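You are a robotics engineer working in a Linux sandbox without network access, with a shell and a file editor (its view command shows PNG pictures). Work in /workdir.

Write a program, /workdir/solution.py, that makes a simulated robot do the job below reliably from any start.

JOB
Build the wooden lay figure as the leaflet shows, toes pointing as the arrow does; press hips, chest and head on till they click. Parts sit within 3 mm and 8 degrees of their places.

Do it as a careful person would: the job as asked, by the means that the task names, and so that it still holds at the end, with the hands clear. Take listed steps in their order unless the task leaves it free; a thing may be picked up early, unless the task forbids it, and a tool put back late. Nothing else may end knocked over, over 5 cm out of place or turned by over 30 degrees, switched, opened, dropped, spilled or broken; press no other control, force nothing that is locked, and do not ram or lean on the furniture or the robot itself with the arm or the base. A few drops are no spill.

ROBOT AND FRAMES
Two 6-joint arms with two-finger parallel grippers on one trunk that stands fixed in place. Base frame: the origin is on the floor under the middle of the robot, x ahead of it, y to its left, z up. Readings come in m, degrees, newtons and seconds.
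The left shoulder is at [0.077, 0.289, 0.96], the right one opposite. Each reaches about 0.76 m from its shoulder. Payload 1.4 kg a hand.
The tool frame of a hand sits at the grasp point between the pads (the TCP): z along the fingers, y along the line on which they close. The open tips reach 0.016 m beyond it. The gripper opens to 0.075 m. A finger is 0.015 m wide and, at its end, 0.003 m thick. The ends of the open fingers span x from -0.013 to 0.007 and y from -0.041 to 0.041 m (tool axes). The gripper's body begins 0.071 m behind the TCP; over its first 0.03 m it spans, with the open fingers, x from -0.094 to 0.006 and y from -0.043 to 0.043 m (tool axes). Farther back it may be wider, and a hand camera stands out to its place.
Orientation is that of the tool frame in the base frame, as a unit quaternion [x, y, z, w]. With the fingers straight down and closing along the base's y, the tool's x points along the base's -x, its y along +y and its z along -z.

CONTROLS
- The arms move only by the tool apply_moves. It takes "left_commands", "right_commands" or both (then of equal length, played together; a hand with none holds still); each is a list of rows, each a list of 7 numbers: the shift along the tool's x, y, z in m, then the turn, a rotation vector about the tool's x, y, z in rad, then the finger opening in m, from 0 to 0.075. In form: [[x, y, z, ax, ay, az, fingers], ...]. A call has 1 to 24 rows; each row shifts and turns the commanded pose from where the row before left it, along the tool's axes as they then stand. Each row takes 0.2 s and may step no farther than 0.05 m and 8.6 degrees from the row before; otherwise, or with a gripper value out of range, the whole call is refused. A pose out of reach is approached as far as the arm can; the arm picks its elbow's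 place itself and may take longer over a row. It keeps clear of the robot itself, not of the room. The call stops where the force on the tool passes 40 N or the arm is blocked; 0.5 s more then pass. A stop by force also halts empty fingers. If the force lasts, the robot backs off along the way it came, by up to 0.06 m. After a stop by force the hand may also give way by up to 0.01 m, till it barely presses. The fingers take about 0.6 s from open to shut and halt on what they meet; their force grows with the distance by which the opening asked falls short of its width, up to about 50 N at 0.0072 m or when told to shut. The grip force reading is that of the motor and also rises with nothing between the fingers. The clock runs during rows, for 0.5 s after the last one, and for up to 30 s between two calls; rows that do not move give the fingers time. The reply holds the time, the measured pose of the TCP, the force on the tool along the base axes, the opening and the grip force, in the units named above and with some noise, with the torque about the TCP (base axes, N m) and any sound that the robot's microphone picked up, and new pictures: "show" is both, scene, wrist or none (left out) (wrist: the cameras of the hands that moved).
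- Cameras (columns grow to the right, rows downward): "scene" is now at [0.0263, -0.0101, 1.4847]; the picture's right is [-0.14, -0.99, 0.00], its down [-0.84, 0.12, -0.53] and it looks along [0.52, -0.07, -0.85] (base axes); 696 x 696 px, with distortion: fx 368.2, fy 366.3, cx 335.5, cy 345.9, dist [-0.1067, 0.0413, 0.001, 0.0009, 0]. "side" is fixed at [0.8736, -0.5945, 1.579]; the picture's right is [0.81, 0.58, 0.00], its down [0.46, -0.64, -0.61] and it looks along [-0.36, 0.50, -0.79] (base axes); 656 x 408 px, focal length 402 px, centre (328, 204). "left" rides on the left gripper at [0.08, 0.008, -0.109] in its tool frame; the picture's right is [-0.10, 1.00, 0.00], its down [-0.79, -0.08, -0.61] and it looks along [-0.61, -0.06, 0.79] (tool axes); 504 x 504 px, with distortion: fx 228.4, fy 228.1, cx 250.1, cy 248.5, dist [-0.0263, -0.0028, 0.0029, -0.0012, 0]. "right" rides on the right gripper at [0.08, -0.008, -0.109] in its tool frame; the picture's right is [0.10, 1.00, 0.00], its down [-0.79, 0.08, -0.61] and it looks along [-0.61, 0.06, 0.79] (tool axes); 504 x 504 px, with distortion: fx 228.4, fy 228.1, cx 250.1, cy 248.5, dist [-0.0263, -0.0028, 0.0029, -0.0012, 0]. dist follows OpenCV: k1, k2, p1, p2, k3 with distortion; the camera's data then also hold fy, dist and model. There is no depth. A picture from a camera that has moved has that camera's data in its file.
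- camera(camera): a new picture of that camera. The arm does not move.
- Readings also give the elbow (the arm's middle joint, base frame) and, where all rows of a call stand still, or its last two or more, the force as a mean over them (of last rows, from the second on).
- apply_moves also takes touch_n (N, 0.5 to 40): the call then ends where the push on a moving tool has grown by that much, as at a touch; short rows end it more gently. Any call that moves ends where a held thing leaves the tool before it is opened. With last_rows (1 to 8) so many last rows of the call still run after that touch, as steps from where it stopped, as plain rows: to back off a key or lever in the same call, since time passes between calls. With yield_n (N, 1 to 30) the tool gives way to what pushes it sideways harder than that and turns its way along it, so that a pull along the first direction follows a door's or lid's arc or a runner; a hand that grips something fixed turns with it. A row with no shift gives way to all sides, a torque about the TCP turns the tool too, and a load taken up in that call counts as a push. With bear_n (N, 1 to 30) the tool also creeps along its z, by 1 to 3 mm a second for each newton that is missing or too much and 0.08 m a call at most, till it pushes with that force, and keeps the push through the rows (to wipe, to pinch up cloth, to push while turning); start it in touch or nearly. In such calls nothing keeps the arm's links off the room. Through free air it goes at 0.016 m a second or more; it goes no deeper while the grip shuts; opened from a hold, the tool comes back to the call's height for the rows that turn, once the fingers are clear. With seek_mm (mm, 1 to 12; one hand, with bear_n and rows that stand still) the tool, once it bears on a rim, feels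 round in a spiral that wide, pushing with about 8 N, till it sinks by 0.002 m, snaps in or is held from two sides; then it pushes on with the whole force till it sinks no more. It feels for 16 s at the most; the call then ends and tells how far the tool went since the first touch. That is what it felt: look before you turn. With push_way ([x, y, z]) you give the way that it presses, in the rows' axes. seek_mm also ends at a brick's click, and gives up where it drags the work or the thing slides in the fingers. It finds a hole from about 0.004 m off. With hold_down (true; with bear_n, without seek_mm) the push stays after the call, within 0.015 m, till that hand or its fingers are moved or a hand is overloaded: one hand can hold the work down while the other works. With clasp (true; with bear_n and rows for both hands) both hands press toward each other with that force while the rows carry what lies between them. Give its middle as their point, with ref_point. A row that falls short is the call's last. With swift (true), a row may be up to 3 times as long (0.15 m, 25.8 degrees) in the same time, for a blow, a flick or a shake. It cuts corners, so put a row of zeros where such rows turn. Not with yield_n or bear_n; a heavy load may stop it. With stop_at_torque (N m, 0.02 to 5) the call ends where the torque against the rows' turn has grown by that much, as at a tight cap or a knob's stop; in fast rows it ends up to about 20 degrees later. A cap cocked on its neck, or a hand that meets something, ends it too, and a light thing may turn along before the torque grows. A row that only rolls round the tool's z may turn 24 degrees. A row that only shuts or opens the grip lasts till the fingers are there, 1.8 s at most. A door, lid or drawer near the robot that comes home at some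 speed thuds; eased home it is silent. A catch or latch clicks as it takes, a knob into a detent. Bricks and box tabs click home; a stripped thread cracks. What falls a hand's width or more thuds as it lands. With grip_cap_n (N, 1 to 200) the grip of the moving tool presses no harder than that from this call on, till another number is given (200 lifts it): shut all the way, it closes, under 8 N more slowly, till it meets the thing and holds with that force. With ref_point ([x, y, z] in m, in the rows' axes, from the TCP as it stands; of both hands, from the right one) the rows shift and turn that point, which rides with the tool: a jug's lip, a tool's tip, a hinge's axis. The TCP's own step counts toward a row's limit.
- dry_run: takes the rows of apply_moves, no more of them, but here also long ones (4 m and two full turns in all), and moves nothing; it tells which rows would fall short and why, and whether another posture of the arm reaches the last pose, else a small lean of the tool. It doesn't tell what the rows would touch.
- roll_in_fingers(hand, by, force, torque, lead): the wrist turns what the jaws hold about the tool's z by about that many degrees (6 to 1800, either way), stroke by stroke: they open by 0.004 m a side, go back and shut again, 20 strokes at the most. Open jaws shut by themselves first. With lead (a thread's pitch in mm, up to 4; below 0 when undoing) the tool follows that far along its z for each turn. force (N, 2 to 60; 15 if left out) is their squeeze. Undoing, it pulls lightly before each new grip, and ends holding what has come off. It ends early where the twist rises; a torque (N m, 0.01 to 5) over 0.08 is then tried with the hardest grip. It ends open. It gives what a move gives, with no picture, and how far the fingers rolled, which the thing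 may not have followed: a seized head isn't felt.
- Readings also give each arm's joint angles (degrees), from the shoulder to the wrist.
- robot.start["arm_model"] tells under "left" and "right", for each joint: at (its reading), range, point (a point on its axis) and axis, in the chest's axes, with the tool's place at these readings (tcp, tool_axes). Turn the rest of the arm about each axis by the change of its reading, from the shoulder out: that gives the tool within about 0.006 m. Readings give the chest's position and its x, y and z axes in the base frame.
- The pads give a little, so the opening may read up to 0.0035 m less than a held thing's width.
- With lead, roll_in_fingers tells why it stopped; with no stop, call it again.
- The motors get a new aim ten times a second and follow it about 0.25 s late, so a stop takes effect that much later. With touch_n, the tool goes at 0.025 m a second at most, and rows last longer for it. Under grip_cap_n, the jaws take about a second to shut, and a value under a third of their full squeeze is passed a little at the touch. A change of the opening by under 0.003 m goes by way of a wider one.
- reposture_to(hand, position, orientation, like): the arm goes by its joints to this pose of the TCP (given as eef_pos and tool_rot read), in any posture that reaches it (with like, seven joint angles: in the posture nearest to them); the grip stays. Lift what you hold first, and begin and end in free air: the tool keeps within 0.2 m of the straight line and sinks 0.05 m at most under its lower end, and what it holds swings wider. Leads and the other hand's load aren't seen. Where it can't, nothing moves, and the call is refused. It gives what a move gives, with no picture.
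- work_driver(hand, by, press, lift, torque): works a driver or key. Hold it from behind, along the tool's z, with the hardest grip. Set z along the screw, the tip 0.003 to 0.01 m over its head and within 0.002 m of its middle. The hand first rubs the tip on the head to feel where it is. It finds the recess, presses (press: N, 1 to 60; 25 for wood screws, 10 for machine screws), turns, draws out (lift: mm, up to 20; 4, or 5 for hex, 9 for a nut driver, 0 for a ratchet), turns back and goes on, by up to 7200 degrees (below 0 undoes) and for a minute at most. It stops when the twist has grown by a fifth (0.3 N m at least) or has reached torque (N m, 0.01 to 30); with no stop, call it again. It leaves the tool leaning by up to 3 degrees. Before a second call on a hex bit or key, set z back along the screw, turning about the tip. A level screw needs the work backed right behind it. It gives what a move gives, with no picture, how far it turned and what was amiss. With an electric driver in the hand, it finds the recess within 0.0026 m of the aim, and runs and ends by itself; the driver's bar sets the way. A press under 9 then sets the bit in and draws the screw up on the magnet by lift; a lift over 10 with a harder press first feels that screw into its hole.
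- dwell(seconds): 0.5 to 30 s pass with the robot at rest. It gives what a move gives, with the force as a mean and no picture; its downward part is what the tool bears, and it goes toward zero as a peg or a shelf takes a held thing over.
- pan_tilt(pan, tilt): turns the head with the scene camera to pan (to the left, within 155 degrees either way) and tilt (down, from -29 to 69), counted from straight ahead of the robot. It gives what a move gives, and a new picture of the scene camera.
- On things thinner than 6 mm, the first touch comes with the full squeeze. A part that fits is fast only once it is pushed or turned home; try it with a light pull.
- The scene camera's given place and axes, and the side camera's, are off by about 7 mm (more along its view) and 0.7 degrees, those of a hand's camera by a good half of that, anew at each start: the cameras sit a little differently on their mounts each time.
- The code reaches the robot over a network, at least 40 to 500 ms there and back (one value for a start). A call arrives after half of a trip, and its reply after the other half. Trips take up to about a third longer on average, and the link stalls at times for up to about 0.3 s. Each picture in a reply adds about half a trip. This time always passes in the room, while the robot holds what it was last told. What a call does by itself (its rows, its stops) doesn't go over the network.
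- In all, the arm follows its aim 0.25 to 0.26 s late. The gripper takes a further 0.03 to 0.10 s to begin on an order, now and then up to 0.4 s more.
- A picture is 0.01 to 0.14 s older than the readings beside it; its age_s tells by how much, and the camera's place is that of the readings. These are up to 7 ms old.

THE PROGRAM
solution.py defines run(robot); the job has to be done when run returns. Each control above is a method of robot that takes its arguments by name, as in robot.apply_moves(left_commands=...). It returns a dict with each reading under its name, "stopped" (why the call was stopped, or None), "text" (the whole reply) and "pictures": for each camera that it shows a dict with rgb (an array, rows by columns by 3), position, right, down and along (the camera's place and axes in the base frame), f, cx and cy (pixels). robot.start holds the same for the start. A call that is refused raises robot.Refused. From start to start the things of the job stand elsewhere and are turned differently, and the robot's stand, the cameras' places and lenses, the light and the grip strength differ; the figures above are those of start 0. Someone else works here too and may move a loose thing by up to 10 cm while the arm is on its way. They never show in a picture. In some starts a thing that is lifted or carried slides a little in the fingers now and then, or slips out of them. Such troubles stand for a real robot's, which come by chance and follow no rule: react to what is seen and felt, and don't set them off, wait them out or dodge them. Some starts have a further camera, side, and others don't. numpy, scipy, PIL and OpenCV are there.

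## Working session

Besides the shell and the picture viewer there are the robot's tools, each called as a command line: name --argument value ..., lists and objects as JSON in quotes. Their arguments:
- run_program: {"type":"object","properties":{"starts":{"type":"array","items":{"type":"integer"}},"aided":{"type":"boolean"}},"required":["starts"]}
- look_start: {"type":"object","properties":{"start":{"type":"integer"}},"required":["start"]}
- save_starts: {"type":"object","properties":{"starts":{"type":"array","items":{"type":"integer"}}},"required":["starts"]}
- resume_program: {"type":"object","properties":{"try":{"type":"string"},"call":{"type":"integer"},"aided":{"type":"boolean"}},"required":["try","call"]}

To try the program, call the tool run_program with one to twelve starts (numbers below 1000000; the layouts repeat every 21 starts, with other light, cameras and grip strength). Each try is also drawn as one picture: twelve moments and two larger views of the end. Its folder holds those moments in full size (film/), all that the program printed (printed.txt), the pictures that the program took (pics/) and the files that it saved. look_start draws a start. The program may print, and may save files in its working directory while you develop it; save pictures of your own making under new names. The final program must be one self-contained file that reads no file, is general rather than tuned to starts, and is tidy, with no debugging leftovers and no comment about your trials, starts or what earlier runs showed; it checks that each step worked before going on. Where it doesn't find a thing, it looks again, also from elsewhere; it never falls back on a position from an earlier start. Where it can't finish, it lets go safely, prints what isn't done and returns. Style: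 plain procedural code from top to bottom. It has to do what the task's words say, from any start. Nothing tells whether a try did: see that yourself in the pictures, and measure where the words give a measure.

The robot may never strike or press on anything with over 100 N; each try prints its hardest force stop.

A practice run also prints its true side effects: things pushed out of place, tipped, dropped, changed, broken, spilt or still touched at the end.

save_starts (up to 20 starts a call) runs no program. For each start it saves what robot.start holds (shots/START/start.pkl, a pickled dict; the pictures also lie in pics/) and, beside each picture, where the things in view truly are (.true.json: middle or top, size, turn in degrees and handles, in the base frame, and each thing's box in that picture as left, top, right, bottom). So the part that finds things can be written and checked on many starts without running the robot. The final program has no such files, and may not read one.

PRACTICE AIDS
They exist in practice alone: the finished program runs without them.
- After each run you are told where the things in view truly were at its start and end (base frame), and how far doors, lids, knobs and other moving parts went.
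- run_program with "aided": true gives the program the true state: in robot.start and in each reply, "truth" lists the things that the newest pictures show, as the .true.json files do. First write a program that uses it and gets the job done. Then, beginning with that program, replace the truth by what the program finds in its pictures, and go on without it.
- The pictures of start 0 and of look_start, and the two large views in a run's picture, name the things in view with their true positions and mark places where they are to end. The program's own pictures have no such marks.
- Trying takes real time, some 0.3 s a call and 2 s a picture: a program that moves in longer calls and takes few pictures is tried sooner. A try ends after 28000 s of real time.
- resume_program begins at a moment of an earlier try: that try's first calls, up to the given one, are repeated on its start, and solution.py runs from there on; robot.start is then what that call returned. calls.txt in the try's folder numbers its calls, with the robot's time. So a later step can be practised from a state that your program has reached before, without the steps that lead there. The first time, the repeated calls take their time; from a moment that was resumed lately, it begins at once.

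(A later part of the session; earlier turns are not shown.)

```bash
cd /workdir && cat src/55_mat.py src/57_recognise.py src/60_space.py src/65_motion.py
```

```text
# ---------------------------------------------------------------------------------------------------- the mat

def top_view(views, images, frame, xs, ys):
    """The mean of the images, laid out on a level grid; NaN where no view shows it."""
    points = apply(frame, grid(xs, ys, [0]))
    total, count = np.zeros((2, len(points)))
    for view, image in zip(views, images):
        shown = visible(view, points, .006)
        total += shown * sample(image, project(view, points)[0])
        count += shown
    return (total / np.where(count, count, np.nan)).reshape(len(xs), len(ys))


def find_mat(views, guess, yaws, span, cell):
    """Finds the grey mat by its edges against the greener table. Returns its pose and how plain the edges were."""
    greens = [np.subtract(*cv2.split(tones(v))[1::-1]) for v in views]
    (a, b), n, best = np.round(MAT_SIZE / 2 / cell).astype(int), int(span / cell), (-np.inf, guess)
    xs, ys = np.arange(-a - n - 2, a + n + 3) * cell, np.arange(-b - n - 2, b + n + 3) * cell
    for yaw in yaws:
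        frame = guess @ turn(Z, yaw)
        green = top_view(views, greens, frame, xs, ys)
        along_x, along_y = (np.nan_to_num(np.clip(np.roll(green, -1, k) + np.roll(green, -2, k) - np.roll(green, 1, k)
                                                  - np.roll(green, 2, k), -.25, .25)) for k in (X, Y))
        ends, sides = cv2.blur(along_x, (2 * b + 1, 1)), cv2.blur(along_y, (1, 2 * a + 1))
        score = np.roll(sides, -b, Y) - np.roll(sides, b, Y) + np.roll(ends, -a, X)
        score = score[a + 2:-a - 2, b + 2:-b - 2]
        i, j = np.unravel_index(score.argmax(), score.shape)
        best = max(best, (score.max(), frame @ shift((i - n) * cell, (j - n) * cell, 0)), key=lambda b: b[0])
    return best[::-1]


def on_mat(points, margin=0.):
    return (abs(apply(inverse(pose(world.mat)), points)[..., :2]) < MAT_SIZE / 2 + margin).all(-1)


def level(points):
    return np.where(on_mat(points), MAT_TOP, TABLE_TOP)


# ---------------------------------------------------------------------------------------------------- finding parts

SCAN_LINES, AROUND = (np.arange(10) + .5) / 10, turn(Z, (np.arange(20) + .5) * np.pi / 10)[:, :2, X]
NEARBY = grid(np.arange(-3, 4), np.arange(-3, 4), [0])
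CROSS = cv2.getStructuringElement(cv2.MORPH_CROSS, (3, 3))
SIGNS = {LIGHT: np.array([1, 0]), DARK: np.array([0, 1]), BARE: np.array([0, -1])}


def laid_down(shape, T):
    """These orientations, with the shape resting on z = 0 and its middle over the origin."""
    offset = -apply(T, shape.middle)
    offset[..., Z] = -apply(T, shape.points)[..., Z].min(-1, initial=0)
    return shift(offset) @ T


def resting_poses(shape):
    yaws = turn(Z, np.arange(24) * 15 * DEG)
    upright = yaws[:24 // shape.ways if shape.ways else 1]
    return laid_down(shape, np.concatenate([upright] + [yaws @ turn(axis, angle * DEG) for axis, angle in shape.leans]))


def evidence(view):
    """For each pixel, from -1 to 1, how much it speaks for light and for dark wood that no known thing explains."""
    signs = cv2.dilate(np.dstack(view.material[:2]), CROSS) / np.float32(127.5) - 1
    size = int(view.focal[0] * .06 / max(view.T[Z, 3] - MAT_TOP, .15))
    floor = cv2.morphologyEx(np.uint8((view.material[BARE] < 150) | (view.material[BLACK] > 200)),
                             cv2.MORPH_OPEN, np.ones((size, size)))
    floor = cv2.dilate(floor, np.ones((7, 7)))
    rows, columns = np.nonzero(floor)
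    if len(rows):
        floor[rows, columns] = ~on_mat(to_level(view, np.c_[columns, rows], MAT_TOP), .003)
    for thing in present():
        for _, points in thing.shape.pieces:
            piece = outline(view, apply(pose(thing, view.joints), points))
            if piece:
                hull = np.int32(np.round(piece.hull))
                cv2.polylines(cv2.fillConvexPoly(floor, hull, 1), [hull], True, 1, 3)
    signs[floor > 0] = np.minimum(signs[floor > 0], 0)
    return signs


def carve(views, signs):
    """Places on the table where all views that can tell show wood."""
    xs, ys = np.arange(-.3, .33, .002), np.arange(-.49, .55, .002)
    points = apply(pose(world.mat), grid(xs, ys, [.003]))
    wood, bare = np.zeros((2, len(points)), np.float32)
    for view, sign in zip(views, signs):
        value = sample(cv2.GaussianBlur(sign.max(2), (0, 0), 1), project(view, points)[0])
        shown = cv2.resize(np.uint8(visible(view, points.reshape(len(xs), len(ys), 3)[::4, ::4].reshape(-1, 3), .006))
                           .reshape(-(-len(xs) // 4), -1), (len(ys), len(xs)), interpolation=cv2.INTER_NEAREST).ravel()
        wood += shown * (value > .15)
        bare += shown * (value < -.4)
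    solid = (wood >= min(2, len(views))) & (wood > 3 * bare)
    _, _, stats, centres = cv2.connectedComponentsWithStats(np.uint8(solid).reshape(len(xs), len(ys)))
    return [apply(pose(world.mat), np.array([xs[0] + i * .002, ys[0] + j * .002, 0]))
            for (j, i), area in zip(centres[1:], stats[1:, cv2.CC_STAT_AREA]) if area >= 6]


def cover(view, sums, shape, poses, offsets):
    """The evidence inside the shape's outline for each pose and offset, and the outline's area, in square metres."""
    centre = poses[:, :3, 3].mean(0)
    pixels, depth = project(view, centre + np.r_[np.zeros((1, 3)), offsets])
    main, total, areas = SIGNS[shape.pieces[0][0]], 0, []
    for points, sign in [(shape.points, main)] + [(p, .7 * (SIGNS[m] - main)) for m, p in shape.pieces[1:]]:
        flat = project(view, apply(poses, points[::2 * (len(points) // 200) + 1]).reshape(-1, 3))[0].reshape(len(poses), -1, 2)
        height = np.ptp(flat[..., 1], axis=1)[:, None]
        rows = flat[..., 1].min(1)[:, None] + height * SCAN_LINES
        limits = ((flat @ AROUND.T).max(1)[:, None] - rows[..., None] * AROUND[:, 1]) / AROUND[:, 0]
        left, right = limits[..., AROUND[:, 0] < 0].max(2), limits[..., AROUND[:, 0] > 0].min(2)
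        before, through = (sample(sums, np.float32(np.stack([x - .5, rows], -1))[:, None] + np.float32(pixels[1:] - pixels[0])[:, None])
                           for x in (left, right))
        total = total + (through - before).mean(2) @ sign * height
        areas.append((right - left).mean(1) * height[:, 0])
    scale = (depth[0] / view.focal[0]) ** 2
    return total * scale, areas[0] * scale


def best_rest(sights, place, shape):
    """The resting pose near a place that explains most wood, the area that it explains and that area's share."""
    poses = shift(place) @ resting_poses(shape)
    rough = sum(cover(*sight, shape, poses, NEARBY * 4 * MM)[0] for sight in sights[:3])
    keep = np.argsort(-rough.max(1) - (poses[:, Z, Z] > .99) * .1 * rough.max())[:14]
    poses = shift(NEARBY[rough[keep].argmax(1)] * 4 * MM) @ poses[keep]
    fine, areas = zip(*[cover(*sight, shape, poses, NEARBY * 1.3 * MM) for sight in sights])
    slack = maximum_filter(np.reshape(fine, (len(sights), -1, 7, 7)), (1, 1, 3, 3)).reshape(np.shape(fine))
    score = (.85 * slack + .15 * np.array(fine)).mean(0)
    k, n = np.unravel_index(score.argmax(), score.shape)
    return shift(NEARBY[n] * 1.3 * MM) @ poses[k], score.max(), score.max() / np.mean(areas, 0)[k]


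def sights_of(place, views, sums):
    """The sharpest views that show a place, each with its sums of evidence along the rows."""
    probes = place + grid([-.008, .008], [-.008, .008], [.005, .035])
    sights = [(v, s) for v, s in zip(views, sums) if visible(v, probes).all()]
    sights.sort(key=lambda sight: norm(sight[0].T[:3, 3] - place) / sight[0].focal[0])
    return sights[:5]


def set_loose(thing, T, mm, degrees):
    """Anchors a thing as resting on the table, its place known to so many millimetres and degrees."""
    lying = T[Z, Z] < .99
    sigma = spread([mm, mm, .3 + lying], [.2 + 5 * lying, .2 + 5 * lying, degrees * (lying or thing.shape.ways > 0)])
    anchor(thing, 'loose', None, T, sigma, apply(T, thing.shape.middle))


def recognise(views, things):
    """Finds lost things in the views, the ones that explain most wood first."""
    signs = [evidence(v) for v in views]
    sums = [np.cumsum(s, axis=1) for s in signs]
    options = []
    for place in carve(views, signs):
        place[Z] = level(place)
        sights = sights_of(place, views, sums)
        options += [(*best_rest(sights, place, SHAPES[kind]), kind, place) for kind in {t.kind for t in things} if sights]
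    taken = []
    for T, _, share, kind, place in sorted(options, key=lambda option: -option[1] * max(option[2], 0) ** .5):
        thing = next((t for t in things if t.kind == kind and t.state == 'lost'), None)
        if thing and share > .3 and all(norm(place - other) > 0 for other in taken) \
                and sphere_gap(moved(T, thing.shape.spheres), present_spheres()) > -.005:
            set_loose(thing, T, 2.5, 7)
            taken.append(place)
    return len(taken)


# ---------------------------------------------------------------------------------------------------- free space

PEGS = np.array([(x, y, 3, 3) for x, y in [(-95, 340), (-175, 340), (-95, 210), (-175, 210), (-167, -332)]
                 + [(-67, -140 - 50 * i) for i in range(6)]]) * MM
LEAFLET_RIM = np.vstack([chain(LEAFLET[0][a], LEAFLET[0][b], .006, .012) for a, b in ((0, 4), (4, 5), (5, 1))])
TRUNK = [slab((740, -200, 165, -415, 415), (905, -200, 165, -415, 415)), slab((900, -60, 60, -60, 60), (1550, -60, 60, -60, 60))]
ARM_GAP, TRAVEL_GAP, LEAST_GAP = .025, .02, .003
HOME = {h: joints_for(h, shift(SHOULDER[h]) @ turn(Z, SIDE[h] * 35 * DEG) @ shift(.25, 0, .14) @ aimed(0, 45 * DEG)) for h in HANDS}


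def room_spheres(ignore=()):
    return np.vstack([present_spheres(ignore), moved(pose(world.mat), np.r_[PEGS, LEAFLET_RIM])])


def arm_at(hand, q, opening):
    """An arm at one or more postures, as spheres that include the gap that the other arm has to keep."""
    return arm_spheres(hand, true_frames(hand, q), opening).reshape(-1, 4) + [0, 0, 0, ARM_GAP]


def strain(hand, q):
    """A cost that grows near the joints' limits and is infinite beyond them."""
    q = q - world.x[six(OFFSETS[hand])]
    spare = np.nan_to_num(np.minimum(q - LOWEST, HIGHEST - q), nan=-1)
    cost = np.exp(-spare / (np.array([8, 8, 14, 6, 10, 10]) * DEG)).sum(-1) * 2 + .25 * (q[..., 4] ** 2 + .3 * q[..., 5] ** 2)
    return np.where((spare > 0).all(-1), cost, np.inf)


def outside(piece, points):
    planes = piece[1].astype(np.float32)
    return (planes[:, :3] @ points.reshape(-1, 3).T.astype(np.float32) + planes[:, 3:]).max(0).reshape(points.shape[:-1])


def table_gap(points):
    """How far points lie from the leaflet, and above the table and any lost thing that may stand on it."""
    unseen = max([0] + [t.shape.spheres[:, Z].max() for t in world.things if t.state == 'lost'])
    return np.minimum(points[..., Z] - level(points) - unseen, outside(LEAFLET, apply(inverse(pose(world.mat)), points)))


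def clearance(hand, q, opening, spheres, load=NOTHING):
    """For each posture, the smallest gap of the arm and its load to the room and to the spheres."""
    if len(q) > 300:
        return np.concatenate([clearance(hand, some, opening, spheres, load) for some in np.array_split(q, 2)])
    F = true_frames(hand, q)
    cargo = moved(F[:, -1], load)
    coarse = np.concatenate([arm_spheres(hand, F, opening)[:, :-8], cargo], 1)
    gap = (norm(coarse[..., :3] - SHOULDER[hand]) - coarse[..., 3]).min(1) - .08
    for piece in TRUNK:
        gap = np.minimum(gap, (outside(piece, coarse[..., :3]) - coarse[..., 3]).min(1))
    gap = np.minimum(gap, (table_gap(cargo[..., :3]) - cargo[..., 3]).min(1, initial=.05))
    for link, pieces in [(6, hand_pieces(hand, opening))] + [(i, [piece]) for i, piece in ARM_PIECES]:
        corners = np.vstack([c for c, _ in pieces])
        allowance = np.where((link == 6) & (corners[:, Z] > 0), 2 * MM, -4 * MM) + (link == 1)
        gap = np.minimum(gap, (table_gap(apply(F[:, link], corners)) + allowance).min(1))
        corners = np.r_[corners, load[:, :3]] if link == 6 else corners
        middle, half = (corners.max(0) + corners.min(0)) / 2, np.ptp(corners, axis=0) / 2
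        centres = apply(F[:, link], middle)
        squares = np.square(centres).sum(1)[:, None] - 2 * centres @ spheres[:, :3].T + np.square(spheres[:, :3]).sum(1)
        n, m = np.nonzero(squares < np.square(norm(half) + spheres[:, 3] + .03))
        local = np.einsum('ni,nij->nj', spheres[m, :3] - F[n, link, :3, 3], F[n, link, :3, :3])
        near = (abs(local - middle) - half).max(1, initial=-1) < spheres[m, 3] + .04
        n, local, radii = n[near], local[near], spheres[m[near], 3]
        gaps = [(planes[:, :3] @ local.T + planes[:, 3:]).max(0) for _, planes in pieces]
        gaps += [norm(local - s[:3]) - s[3] for s in load if link == 6]
        np.minimum.at(gap, n, np.min(gaps, axis=0) - radii)
    return gap


def pose_costs(hand, tools, opening, spheres):
    """The cost of tool poses by strain and tightness; infinite where they are out of reach or touch something."""
    q = solve(hand, tools)
    cost = strain(hand, q)
    ok = np.isfinite(cost)
    if ok.any():
        gap = clearance(hand, q[ok], opening, spheres)
        cost[ok] += np.where(gap > LEAST_GAP, 2 * np.exp((LEAST_GAP - gap) / .005), np.inf)
    return cost


def sweep_length(a, b):
    """Roughly how far the farthest part of an arm travels between postures."""
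    return norm((a - b) * [.55, .55, .45, .25, .19, .13])


def route(hand, goal, opening):
    """Postures by which the arm reaches the goal, clear of everything."""
    thing, other = held(hand), OTHER[hand]
    load = moved(inverse(pose(hand)) @ pose(thing), thing.shape.spheres) if thing else NOTHING
    spheres = np.vstack([room_spheres([thing]), arm_at(other, true_joints(other), world.opening[other])])
    ends = np.array([true_joints(hand), goal])
    tools = true_frames(hand, ends)[:, -1]
    inward = unit((SHOULDER[hand] - tools[:, :3, 3]) * [1, 1, 0])
    vias = [solve(hand, shift(UP * up + inward * back) @ tools @ shift(0, 0, -out))
            for up, back, out in grid([0, .05, .12, .2], [0, .1], [0, .06])[1:]]
    vias += [solve(hand, shift(SHOULDER[hand]) @ turn(Z, swing * DEG) @ shift(r, 0, z) @ aimed(0, 45 * DEG))[None]
             for swing, r, z in grid(np.arange(-60, 61, 20), [.26, .38], [-.03, .08, .2])]
    vias = np.vstack(vias + [HOME[hand]])
    vias = vias[np.isfinite(strain(hand, vias))]
    nodes = np.r_[ends, vias[clearance(hand, vias, opening, spheres, load) > TRAVEL_GAP / 2]]
    end_gaps = clearance(hand, ends, opening, spheres, load)
    off_mat = ~on_mat(true_frames(hand, nodes)[:, -1, :3, 3]) * (.3 if thing else 0)
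    lengths = sweep_length(nodes[:, None], nodes) + .05 + off_mat + off_mat[:, None]
    checked = set()
    while True:
        total, before = dijkstra(lengths, indices=0, return_predecessors=True)
        if not np.isfinite(total[1]):
            raise Setback(f'the {hand} arm has no free way')
        path = [1]
        while path[0]:
            path.insert(0, before[path[0]])
        for a, b in [edge for edge in zip(path, path[1:]) if edge not in checked]:
            q = np.linspace(nodes[a], nodes[b], int(sweep_length(nodes[a], nodes[b]) / .012) + 2)
            wanted = np.minimum((end_gaps + .2 * sweep_length(q[:, None], ends)).min(1) - 2 * MM, TRAVEL_GAP)
            if (clearance(hand, q, opening, spheres, load) < wanted).any():
                lengths[a, b] = lengths[b, a] = np.inf
                break
            checked.add((a, b))
        else:
            return nodes[path[1:]]


# ---------------------------------------------------------------------------------------------------- moving

SHAKE = np.outer([1, 1, -.8, -.8, .6, .6, -.45, -.45, .3, .3, -.15, -.15, 0], np.array([.5, .5, -.5, -.7, 1.2, 1.5]) * DEG)
USUAL_SAG = np.array([0, .2, .1, 0, 0, 0]) * DEG


def read_pose(reply, hand):
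    T = shift(reply[hand + '_eef_pos'])
    T[:3, :3] = Rotation.from_quat(reply[hand + '_tool_rot']).as_matrix()
    return T


def note(reply):
    """Takes a reply's readings into the estimate."""
    for hand in HANDS:
        q = joints_for(hand, read_pose(reply, hand))
        if not np.isfinite(q).all():
            a, s = np.array(reply[hand + '_joint angles']), -SIDE[hand]
            q = np.array([s * a[0], a[1], a[3], a[4], s * (a[5] - 90), s * a[6]]) * DEG
        travelled = q - world.joints.get(hand, q)
        age_play(hand, travelled)
        world.sag[hand] = USUAL_SAG + (world.sag[hand] - USUAL_SAG) * np.exp(-norm(travelled) / (40 * DEG))
        world.joints[hand], world.opening[hand] = q, reply[hand + '_opening']
    world.clicked |= any(sound in str(reply.get('heard')) for sound in ('snap', 'click'))
    world.reply = reply
    return reply


def command(hand, q, push=None):
    """What to ask of the soft joints for the true posture q, with the tool pushing with the given force."""
    F = frames(hand, q)
    twists = joint_twists(F)
    push = world.push[hand] if push is None else push
    torques = push @ twists[:3] + np.cross(F[-1, :3, 3], push) @ twists[3:]
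    return q - world.x[six(OFFSETS[hand])] - world.x[six(PLAYS[hand])] - world.sag[hand] + torques / STIFFNESS


def play(hand, commands, opening=None, pace=1., **options):
    """Leads the arm's command through these joint angles, each taking one row or as many as it needs."""
    world.grip[hand] = world.grip[hand] if opening is None else float(np.clip(opening, 0, WIDEST))
    path = [world.aim[hand]]
    for q in commands:
        if not np.isfinite(q).all():
            raise Setback(f'the {hand} arm cannot reach')
        tools = frames(hand, np.linspace(path[-1], q, 9))[:, -1]
        steps = np.array([difference(a, b) for a, b in zip(tools[1:], tools)])
        count = int(8 * max(norm(steps[:, :3]).max() / .045, norm(steps[:, 3:]).max() / (8 * DEG)) / pace) + 1
        path += list(np.linspace(path[-1], q, count + 1)[1:])
    tools = frames(hand, np.array(path))[:, -1]
    rows = [[*difference(step, np.eye(4)).tolist(), world.grip[hand]] for step in inverse(tools[:-1]) @ tools[1:]]
    for i in range(0, len(rows), 24):
        reply = note(world.robot.apply_moves(**{hand + '_commands': rows[i:i + 24]}, **options))
        if reply['stopped']:
            world.aim[hand] = world.joints[hand]
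            raise Setback(f'the {hand} arm was stopped: {reply["stopped"]}')
    world.aim[hand] = path[-1]


def set_fingers(hand, opening, **options):
    play(hand, [world.aim[hand]], opening, **options)


def travel(hand, goal, opening=None):
    """Takes the arm to a posture by a free way."""
    wide = max(world.opening[hand], opening or 0)
    if wide > world.opening[hand] and clearance(hand, true_joints(hand)[None], wide, room_spheres())[0] < LEAST_GAP:
        wide, opening = world.opening[hand], None
    way = route(hand, goal, wide)
    play(hand, [command(hand, q) for q in np.repeat(way, 2, axis=0)[:-1]], opening)
    if norm(difference(pose(hand), true_frames(hand, goal)[-1]) / spread(25, 10)) > 1:
        world.aim[hand] = world.joints[hand]
        raise Setback(f'the {hand} arm did not arrive')


def line(hand, start, end, step=.015):
    """Postures along a straight way between two tool poses."""
    change = difference(end, start)
    count = int(max(norm(change[:3]), .2 * norm(change[3:])) / step) + 1
    return solve(hand, np.array([nudged(start, change * k / count) for k in range(1, count + 1)]))


def glide(hand, tool, opening=None, step=.015):
    """Moves the tool straight to a pose."""
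    play(hand, [command(hand, q) for q in line(hand, pose(hand), tool, step)], opening)


def settle(hand, tool):
    """Brings the tool exactly to a nearby pose, shaking the joints out of their friction and making up for their sag."""
    goal = solve(hand, tool)
    for shakes in SHAKE, SHAKE[4:], SHAKE[4:], SHAKE[4:]:
        play(hand, command(hand, goal) + shakes)
        miss = pose(hand)[:3, 3] - tool[:3, 3]
        world.sag[hand] = np.clip(world.sag[hand] + .6 * (true_joints(hand) - goal), -1.5 * DEG, 1.5 * DEG)
        trace('    settle', miss * 1e3)
        if norm(miss * [1, 1, .65]) < 1.1 * MM:
            break


def go_home(hand):
    if sweep_length(true_joints(hand), HOME[hand]) > .04:
        travel(hand, HOME[hand], None if held(hand) else WIDEST)


def look(*cameras):
    """New views from the scene camera or from the given hands, with the arms at rest."""
    rows = {h + '_commands': [[0.] * 6 + [world.grip[h]]] for h in HANDS if h in cameras or 'scene' in cameras}
    reply = note(world.robot.apply_moves(**rows, show='scene' if 'scene' in cameras else 'wrist'))
    return [classify(new_view(camera, reply['pictures'][camera])) for camera in cameras]


def viewpoint(hand, target, preference, spheres, screens=(), probes=None):
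    """The posture that shows a target to the hand's camera; preference(directions, distances) is a further cost."""
    swing, tilt, below, distance = grid(np.arange(-90, 91, 15) * DEG, np.arange(-15, 76, 10) * DEG,
                                        np.array([8, 20, 30]) * DEG, [.14, .18, .22, .28, .35, .45]).T
    tools = aimed(heading(target - SHOULDER[hand]) + swing, tilt)
    directions = (tools @ turn(Y, -below))[:, :3, Z]
    eyes = target - directions * distance[:, None]
    q = solve(hand, shift(eyes) @ tools @ shift(-LENS[hand]))
    cost = strain(hand, q) + preference(directions, distance) + (30 * DEG - below)
    order = np.argsort(cost)[:np.isfinite(cost).sum()]
    for some in np.array_split(order, len(order) // 60 + 1):
        for i in some[clearance(hand, q[some], WIDEST, spheres) > TRAVEL_GAP] if len(some) else ():
            if not screened(eyes[i], target[None] if probes is None else probes, screens, .004).any():
                return q[i]
    raise Setback(f'the {hand} hand has no place to look from')
```

```bash
cd /workdir && cat src/70_plan.py src/75_survey.py src/80_act.py
```

```text
# ---------------------------------------------------------------------------------------------------- planning grips

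PADS = np.array([(0, 0, 7), (2, 0, 12.5)]) * MM
TILTS = np.r_[np.arange(-180, 180, 15), 8, 22, 38, 49, 55] * DEG
SPARE, APPROACH, HOVER, ENGAGED = .02, .055, .025, .012
REGRIP_COST = 5


def leaflet_steps():
    """What goes where, in the leaflet's order. length is how far the rod or pin stands out beyond the seat."""
    def step(kind, base, seat, length, press=False):
        return Record(kind=kind, base=next(t for t in world.things if t.kind == base), seat=seat, length=length,
                      press=press, thing=None)
    legs = [step(kind, 'stand', rod @ shift(0, 0, z), LEG_ROD_LENGTH - z)
            for kind, z in (('foot', 0), ('shin', .013), ('knee', .0622), ('thigh', .0762)) for rod in LEG_RODS]
    trunk = [step('hips', 'stand', shift(0, 0, .150), .013, True), step('waist', 'hips', shift(0, 0, .030), .026),
             step('chest', 'hips', shift(0, 0, .0437), .0123, True), step('head', 'chest', shift(0, 0, .0533), .011, True)]
    arms = [step(kind, 'chest', rod @ shift(0, 0, z), ARM_ROD_LENGTH - z)
            for kind, z in (('upper arm', .009), ('forearm', .051), ('hand', .086)) for rod in ARM_RODS]
    return legs + trunk + arms


def alike(shape):
    """The turns that leave a shape as it is."""
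    turns = turn(Z, np.linspace(0, 2 * np.pi, shape.ways or 24, endpoint=False))
    return np.r_[turns, turns @ shift(0, 0, shape.height) @ turn(X, np.pi)] if shape.flips else turns


def grips_of(thing):
    """For each place to grip a thing: tool poses in its frame, by symmetry and tilt, and their costs.
    A foot may also be taken askew, as the closing fingers turn it straight."""
    grips = []
    for point, azimuths, width in thing.shape.grips:
        azimuths = azimuths or (range(0, 360 // thing.shape.ways, 15) if thing.shape.ways else [0])
        azimuth, tilt, pad = grid(np.array(azimuths) * DEG, TILTS, [0, 1]).T
        at, tools = shift(np.array(point) * MM), aimed(azimuth, tilt) @ shift(-PADS[pad.astype(int)])
        holds = alike(thing.shape)[:, None] @ at @ tools
        for askew in (0, 20, 35, 50) if thing.kind == 'foot' and pose(thing)[Z, Z] > .9 else (0,):
            takes = at @ turn(Z, np.array([[askew], [-askew]]) * DEG) @ tools if askew else holds
            grips.append(Record(width=width * MM, opening=width * MM + SPARE + .4 * askew * MM, takes=takes, holds=holds,
                                cost=.7 * pad + (askew / 30) ** 2))
    return grips


def worst_costs(hand, stations, opening, spheres):
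    """The highest cost, by strain and tightness, met at a series of stations, each an array of tool poses.
    It is infinite where one is out of reach or touches something."""
    postures = np.zeros((len(stations),) + stations[0].shape[:-2] + (6,))
    strains, tightness = np.zeros((2,) + postures.shape[1:-1])
    for q, tools in zip(postures, stations):
        ok = np.isfinite(strains)
        q[ok] = solve(hand, tools[ok])
        strains[ok] = np.maximum(strains[ok], strain(hand, q[ok]))
    for q in postures:
        ok = np.isfinite(strains + tightness)
        if ok.any():
            gap = clearance(hand, q[ok], opening, spheres)
            tightness[ok] = np.maximum(tightness[ok], np.where(gap > LEAST_GAP, 2 * np.exp((LEAST_GAP - gap) / .005), np.inf))
    return strains + tightness


def pick_costs(hand, thing, T, tools, opening):
    """The costs of taking up, or of putting down, a thing that rests at T with these tool poses."""
    spheres = np.vstack([room_spheres([thing]), moved(T, thing.shape.spheres) - [0, 0, 0, LEAST_GAP]])
    tools = T @ tools
    stations = [tools, tools @ shift(0, 0, -APPROACH), tools @ shift(0, 0, -APPROACH / 2), shift(UP * .03) @ tools]
    return worst_costs(hand, stations, opening, spheres)


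def thread_costs(hand, thing, step, tools, width):
    """The costs of threading a thing held with these tool poses, and how far above its seat it has to be let go."""
    seat, spheres, opening = pose(step.base) @ step.seat, room_spheres([thing]), width + SPARE / 2
    engaged = 0 if step.press else max(step.length - ENGAGED, 0)
    heights = np.linspace(step.length + HOVER, engaged, 4)
    cost = worst_costs(hand, [seat @ shift(0, 0, z) @ tools for z in heights], opening, spheres)
    drop, going = np.full(cost.shape, engaged, float), np.isfinite(cost)
    for z in np.array([100, 80, 60, 45, 35, 25, 15, 8, 2]) * MM:
        if z < engaged:
            going[going] = worst_costs(hand, [seat @ shift(0, 0, z) @ tools[going]], opening, spheres) < cost[going] + 2
            drop[going] = z
    ok = np.isfinite(cost)
    freed = seat @ shift(drop[ok, None] * UP) @ tools[ok]
    cost[ok] = np.maximum(cost[ok], worst_costs(hand, [freed @ shift(0, 0, -z) for z in (.02, .04)], opening, spheres))
    lean = np.arccos(np.clip(-(seat @ tools)[..., Z, Z], -1, 1))
    return cost + drop / .02 + step.press * (lean / (25 * DEG)) ** 2, drop


def free_spots(ignore, radius, count):
    """Places on the mat with room round them, spread over where the hands work best."""
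    spots = grid(np.arange(.32, .6, .02), np.arange(-.4, .41, .02), [MAT_TOP])
    spheres = np.vstack([room_spheres(ignore), moved(pose(world.mat), chain((.09, 0, 0), (.09, .4, 0), .04, .02))])
    room = (norm(spots[:, None, :2] - spheres[:, :2]) - spheres[:, 3]).min(1) - radius
    wishes = [(.43, -.17), (.43, .17), (.44, -.3), (.44, .3), (.54, -.12), (.54, .12)][:count]
    cost = np.where(on_mat(spots, -radius - .025) & (room > .012), .3 * np.exp(-room / .025), np.inf)
    return [spots[(cost + norm(spots[:, :2] - wish)).argmin()] for wish in wishes if np.isfinite(cost.min())]


def best_move(ways, takes, puts):
    """The cheapest of the hands and grips, given the costs of taking and of putting for each of them."""
    best = Record(cost=np.inf)
    for (hand, grip), take, put in zip(ways, takes, puts):
        cost = take.min(0) + put + grip.cost
        k = cost.argmin()
        if cost[k] < best.cost:
            i = take[:, k].argmin()
            best = Record(cost=cost[k], hand=hand, width=grip.width, opening=grip.opening, take=grip.takes[i, k],
                          hold=grip.holds[i % len(grip.holds), k], rest=None)
    return best


def plan_move(thing, put_costs):
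    """How to take a thing to its goal, if need be by way of a rest from which it can be gripped better."""
    ways = [(hand, grip) for grip in grips_of(thing) for hand in HANDS]
    takes = [pick_costs(hand, thing, pose(thing), g.takes, g.opening) + shunned(thing, hand, g.takes) for hand, g in ways]
    puts = [put_costs(hand, g) for hand, g in ways]
    best = best_move(ways, takes, puts)
    upright = turn(Z, np.arange(0, 360 // thing.shape.ways, 30) * DEG if thing.shape.ways else np.zeros(1))
    for orientations in upright, turn(Z, np.arange(0, 360, 45) * DEG) @ turn(X, np.pi / 2):
        if best.cost < REGRIP_COST + 3 or thing.kind == 'stand' or (orientations is not upright and np.isfinite(best.cost)):
            break
        for spot in free_spots([thing], .02, 4):
            rests = shift(spot) @ laid_down(thing.shape, orientations)
            costs = {(hand, g.width): [pick_costs(hand, thing, rest, g.holds, g.opening) for rest in rests]
                     for hand, g in ways if g.takes is g.holds}
            for i, rest in enumerate(rests):
                there = [costs[hand, g.width][i] for hand, g in ways]
                first = best_move(ways, takes, [cost.min(0) for cost in there])
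                first.cost = (first.cost + best_move(ways, there, puts).cost) / 2 + REGRIP_COST
                if first.cost < best.cost:
                    best, first.rest = first, rest
    return best


def shunned(thing, hand, tools):
    """A cost for grips like those that have failed on this thing."""
    cost = np.zeros(tools.shape[:-2])
    for failed_hand, failed in thing.failed_grips:
        cost += 3 * (failed_hand == hand) * np.exp(-norm((pose(thing) @ tools - failed)[..., :3, Z]) / .4)
    return cost


def plan_step(steps):
    """The best next move for the open steps of one kind; with two alike, the other is kept in mind."""
    things = [t for t in world.things if t.kind == steps[0].kind and t.state == 'loose']
    known = {}

    def put_costs(j, hand, grip):
        if (j, hand, grip.width) not in known:
            known[j, hand, grip.width] = thread_costs(hand, things[0], steps[j], grip.holds, grip.width)[0].min(0)
        return known[j, hand, grip.width]
    moves = [[plan_move(t, partial(put_costs, j)) for j in range(len(steps))] for t in things]
    costs = np.minimum([[move.cost for move in row] for row in moves], 100)
    pairs = costs[::-1, ::-1] if costs.shape == (2, 2) else 0
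    i, j = np.unravel_index((1.01 * costs + pairs).argmin(), costs.shape)
    if not np.isfinite(moves[i][j].cost):
        raise Setback(f'no grip takes the {steps[0].kind} to its place')
    return things[i], steps[j], moves[i][j]


# ---------------------------------------------------------------------------------------------------- looking round

SURVEY = {'right': [(-.12, -.36, -35, 55), (.08, -.3, 10, 40), (.05, -.12, 40, 50), (-.14, -.14, -20, 70), (-.1, .05, 20, 45)],
          'left': [(-.12, .36, 35, 55), (-.03, .25, -35, 45), (-.16, .12, 20, 70), (-.03, -.02, -10, 40), (-.14, -.14, -25, 50)]}


def look_down(hand, target, swing, dip, distance):
    """A view of a place on the table, from about this side, this steeply and this far."""
    wish = aimed(heading(target - SHOULDER[hand]) + swing, np.pi / 2 - dip)[:3, Z]
    other = OTHER[hand]
    spheres = np.vstack([room_spheres(), arm_at(other, true_joints(other), WIDEST)])
    travel(hand, viewpoint(hand, target, lambda d, r: 5 * norm(d - wish) + 12 * abs(r - distance), spheres), WIDEST)
    return look(hand)[0]


def fit_in_turn(views, sources, rounds):
    """Fits views that were taken one after the other, with the arms moving in between."""
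    for view in views:
        for hand in HANDS:
            age_play(hand, np.ones(6))
        fit_outlines([view], sources, rounds)
    for hand in HANDS:
        age_play(hand, np.full(6, 3))
    for view in views:
        place_camera(view)


def survey():
    """Finds the mat and all the parts, and with them the errors of the arms and cameras."""
    for hand in HANDS:
        go_home(hand)
    note(world.robot.pan_tilt(pan=-5, tilt=55))
    scene, = look('scene')
    T, _ = find_mat([scene], on_plane(.6, 0, 0), np.arange(-70, 71, 3) * DEG, .35, .01)
    anchor(world.mat, 'fixed', None, T, spread([15, 15, 0], [0, 0, 2]))
    views = [scene]
    for hand, places in SURVEY.items():
        views += [look_down(hand, apply(T, np.array([x, y, 0])), swing * DEG, dip * DEG, .3) for x, y, swing, dip in places]
        go_home(hand)
    balance(views)
    views = [classify(view) for view in views]
    recognise(views[:1], world.things[:1])
    loosen(world.things[0], spread([8, 8, 0], 0))
    sources = fingertips, mat_edges, features
    fit_in_turn(views, sources, 8)
    for _ in range(2):
        for thing in world.things:
            thing.state = 'lost'
        recognise(views, world.things)
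        world.P[:len(ROBOT_DOUBT), :len(ROBOT_DOUBT)] += np.diag((ROBOT_DOUBT / 3) ** 2)
        loosen(world.mat, spread([5, 5, 0], [0, 0, .5]))
        for thing in present():
            loosen(thing, spread([3, 3, 0], 0))
        fit_in_turn(views, sources, 5)


def hunt(views, thing, sigma):
    """Moves a thing's estimate, by about sigma at most, to where its outline best matches the wood in the views."""
    bare = [cv2.GaussianBlur(view.material[BARE], (0, 0), 1.5) for view in views]
    axes, pivot = pose(thing.parent)[:3, :3], shift(thing.shape.middle)
    for scale in 1, .6, .3, .15:
        steps = world.random.normal(size=(500, 6)) * sigma * scale * np.linspace(0, 1.5, 500)[:, None]
        middle, score = (pose(thing) @ pivot)[:3, 3], -np.square(steps / (sigma + 1e-9)).sum(1) * 20
        for view, image in zip(views, bare):
            for f in [f for f in features(view) if f.thing is thing and f.material in (LIGHT, DARK, SOMBRE)]:
                points = f.points + (steps[:, None, :3] + np.cross(steps[:, None, 3:], (f.points - middle) @ axes)) @ axes.T
                pixels = project(view, points.reshape(-1, 3))[0].reshape(len(steps), -1, 2)
                score += (sample(image, pixels + 2 * f.normals) - sample(image, pixels - 2 * f.normals)).sum(1)
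        thing.T = nudged(thing.T @ pivot, steps[score.argmax()]) @ inverse(pivot)


def refit(views, *doubts):
    """Fits the views, allowing each (thing, sigma) to have moved that much or, if need be, much more.
    Returns the things that cannot be fitted; the estimate then stays as it was."""
    def saved():
        return world.x.copy(), world.P.copy(), [thing.T for thing, _ in doubts]

    def restore(state):
        world.x, world.P = state[0].copy(), state[1].copy()
        for (thing, _), T in zip(doubts, state[2]):
            thing.T = T
        for view in views:
            place_camera(view)

    before, tries, wide = saved(), [], [False] * len(doubts)
    for _ in range(2):
        restore(before)
        for (thing, sigma), search in zip(doubts, wide):
            if search:
                hunt(views, thing, 10 * sigma)
            loosen(thing, sigma * (5 if search else 1), apply(thing.T, thing.shape.middle))
        fit_outlines(views)
        shown, shares = np.array([support(thing, views) for thing, _ in doubts]).T
        shares[shown < 8] = 1
        tries.append((shares.sum() - .1 * sum(wide), shares, saved()))
        wide = shares < .8
        if not wide.any():
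            break
    _, shares, state = max(tries, key=lambda t: t[0])
    misfits = [thing for (thing, _), share in zip(doubts, shares) if share < .55]
    restore(before if misfits else state)
    return misfits


def confirm(views, *doubts):
    for thing in refit(views, *doubts):
        raise Setback(f'the {thing.kind} is not where it should be')


# ---------------------------------------------------------------------------------------------------- handling

ON_TABLE, IN_FINGERS = spread([.7, .7, 0], [0, 0, .7]), spread([.3, .15, .3], [.4, .8, .4])
STAND_WEIGHT = 5.5


def grasp_of(thing):
    """The pose of the tool that holds a thing, in the thing's frame."""
    return inverse(pose(thing)) @ pose(thing.parent)


def pick(thing, move):
    hand = move.hand
    go_home(OTHER[hand])
    thing.failed_grips.append((hand, pose(thing) @ move.take))
    travel(hand, solve(hand, pose(thing) @ move.take @ shift(0, 0, -APPROACH)), move.opening)
    confirm(look(hand), (thing, ON_TABLE))
    glide(hand, pose(thing) @ move.take @ shift(0, 0, -.006), move.opening)
    refit(look(hand), (thing, ON_TABLE))
    settle(hand, pose(thing) @ move.take)
    set_fingers(hand, 0)
    if not max(move.width - .006, .0015) < world.opening[hand] < move.width + .004:
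        raise Setback(f'the fingers did not shut on the {thing.kind}')
    anchor(thing, 'held', hand, pose(hand) @ inverse(move.hold), spread([1.5, .6, 1.5], 3), PADS[0])
    world.push[hand] = UP * STAND_WEIGHT * (thing.kind == 'stand')
    glide(hand, shift(UP * .03) @ pose(hand), step=.008)
    refit(look(hand), (thing, IN_FINGERS))
    thing.failed_grips.pop()


def let_go(hand, opening):
    world.push[hand] = np.zeros(3)
    play(hand, [command(hand, true_joints(hand))] * 2)
    set_fingers(hand, opening)


def put_down(thing, rest, opening):
    hand, turns = thing.parent, alike(thing.shape)
    goal = rest @ turns[pick_costs(hand, thing, rest, turns @ grasp_of(thing), opening).argmin()]
    travel(hand, solve(hand, shift(UP * .03) @ goal @ grasp_of(thing)))
    refit(look(hand), (thing, IN_FINGERS))
    glide(hand, shift(UP * .004) @ goal @ grasp_of(thing), step=.008)
    world.push[hand] = np.zeros(3)
    settle(hand, shift(UP * -.002) @ goal @ grasp_of(thing), .6)
    let_go(hand, opening)
    set_loose(thing, goal, 3, 5)
    glide(hand, pose(hand) @ shift(0, 0, -APPROACH))
    refit(look(hand), (thing, ON_TABLE))


def thread(thing, step, width):
    hand, watcher, stand, turns = thing.parent, OTHER[thing.parent], world.things[0], alike(thing.shape)
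    costs, drops = thread_costs(hand, thing, step, turns @ grasp_of(thing), width)
    k = costs.argmin()
    if not np.isfinite(costs[k]):
        raise Setback(f'the {thing.kind} is held too awkwardly')

    def tool_at(z):
        return pose(step.base) @ step.seat @ shift(0, 0, z) @ turns[k] @ grasp_of(thing)

    def mouth():
        return (inverse(pose(step.base) @ step.seat) @ pose(thing) @ inverse(turns[k]))[:3, 3]

    tip = pose(step.base) @ step.seat @ shift(0, 0, step.length)
    way = solve(hand, np.array([tool_at(step.length + HOVER), tool_at(drops[k]), tool_at(drops[k]) @ shift(0, 0, -.04)]))
    F = true_frames(hand, solve(hand, tool_at(step.length)))
    across = unit(np.cross(tip[:3, Z], tip[:3, 3] - apply(F[-1], LENS[hand])))
    spheres = np.vstack([room_spheres(), arm_at(hand, np.r_[way, [true_joints(hand)]], width)])
    screens = [(F[-1], piece) for piece in hand_pieces(hand, width)] + [(F[i], piece) for i, piece in ARM_PIECES]
    travel(watcher, viewpoint(watcher, tip[:3, 3], lambda d, r: 12 * r - 6 * abs(d @ across) + 2 * abs(d[:, Z] + .3), spheres,
                              screens, apply(tip, grid([0], [0], [-.025, -.008]))), WIDEST)
    travel(hand, way[0])
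    for attempt in range(14):
        confirm(look(hand, watcher), (thing, IN_FINGERS), (stand, ON_TABLE))
        at = mouth()
        trace('mouth', at * 1e3 - [0, 0, step.length * 1e3])
        if at[Z] < step.length - min(.005, step.length / 3) and norm(at[:2]) < .002:
            break
        if at[Z] < step.length + .001:
            glide(hand, shift(tip[:3, Z] * (step.length + .005 - at[Z])) @ pose(hand))
            settle(hand, tool_at(step.length + .004))
        elif at[Z] > step.length + .008 or norm(at[:2]) > .0015:
            settle(hand, tool_at(step.length + .004))
        else:
            heights = step.length + np.linspace(.003, -.01, 14)
            shakes = SHAKE[0] * .6 * np.r_[np.tile([1, 1, -1, -1], 3), 0, 0][:, None]
            play(hand, [command(hand, solve(hand, tool_at(z))) + s for z, s in zip(heights, shakes)])
    else:
        raise Setback(f'the {thing.kind} did not find its rod')
    if step.press:
        for force in 5, 10, 15, 20, 25, 30, 35:
            world.push[hand] = -UP * force
            play(hand, [command(hand, solve(hand, tool_at(mouth()[Z] - .002)))] * 3, pace=.3)
            trace('press', force, mouth() * 1e3, world.reply[hand + '_contact_force'], world.reply['text'][-300:])
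            if 'click' in world.reply['text']:
                break
    else:
        glide(hand, tool_at(drops[k]), step=.01)
    trace('down', mouth() * 1e3, drops[k], world.reply[hand + '_contact_force'])
    let_go(hand, width + SPARE / 2)
    anchor(thing, 'mounted', step.base, pose(step.base) @ step.seat @ turns[k], spread([.4, .4, 1.5], [1, 1, 4 * (thing.shape.ways > 0)]))
    step.thing = thing
    loosen(stand, spread([3, 3, 0], [0, 0, 3]))
    glide(hand, pose(hand) @ shift(0, 0, -.04))
    refit(look(hand, watcher), (thing, IN_FINGERS), (stand, ON_TABLE))
    trace('seated', difference(inverse(pose(step.base) @ step.seat) @ pose(thing) @ inverse(turns[k]), np.eye(4)) / spread(1, 1))


def place_stand():
    stand = world.things[0]
    spots = grid(np.arange(.38, .54, .01), np.arange(-.12, .121, .01), [MAT_TOP])
    spheres = room_spheres([stand])
    room = (norm(spots[:, None, :2] - spheres[:, :2]) - spheres[:, 3]).min(1) - .062
    cost = np.where(on_mat(spots, -.068) & (room > .008), .1 * np.exp(-room / .02) + norm(spots[:, :2] - [.42, 0]), np.inf)
    rests = [shift(spots[cost.argmin()]) @ turn(Z, yaw * DEG) for yaw in (-90, 90)]
    moves = [plan_move(stand, lambda hand, g: pick_costs(hand, stand, rest, g.holds, g.opening).min(0)) for rest in rests]
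    k = np.argmin([move.cost for move in moves])
    trace('stand to', rests[k][:3, 3], cost.min(), moves[k].cost)
    pick(stand, moves[k])
    put_down(stand, rests[k], moves[k].opening)


def run(robot):
    world.robot, world.joints, world.opening, world.random = robot, {}, {}, np.random.default_rng(0)
    world.sag, world.clicked = {h: USUAL_SAG for h in HANDS}, False
    start_estimate()
    note(robot.start)
    world.aim, world.grip, world.push = dict(world.joints), {h: WIDEST for h in HANDS}, {h: np.zeros(3) for h in HANDS}
    world.tint = {camera: np.ones(3) for camera in MOUNTS}
    world.mount = {h: inverse(read_pose(robot.start, h)) @ camera_pose(robot.start['pictures'][h]) for h in HANDS}
    world.steps = leaflet_steps()
    survey()
    place_stand()
    build()


def build():
    while any(step.thing is None for step in world.steps):
        kind = next(step.kind for step in world.steps if step.thing is None)
        thing, step, move = plan_step([step for step in world.steps if step.kind == kind and step.thing is None])
        pick(thing, move)
        if move.rest is None:
            thread(thing, step, move.width)
        else:
            put_down(thing, move.rest, move.opening)
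    for hand in HANDS:
        go_home(hand)
```

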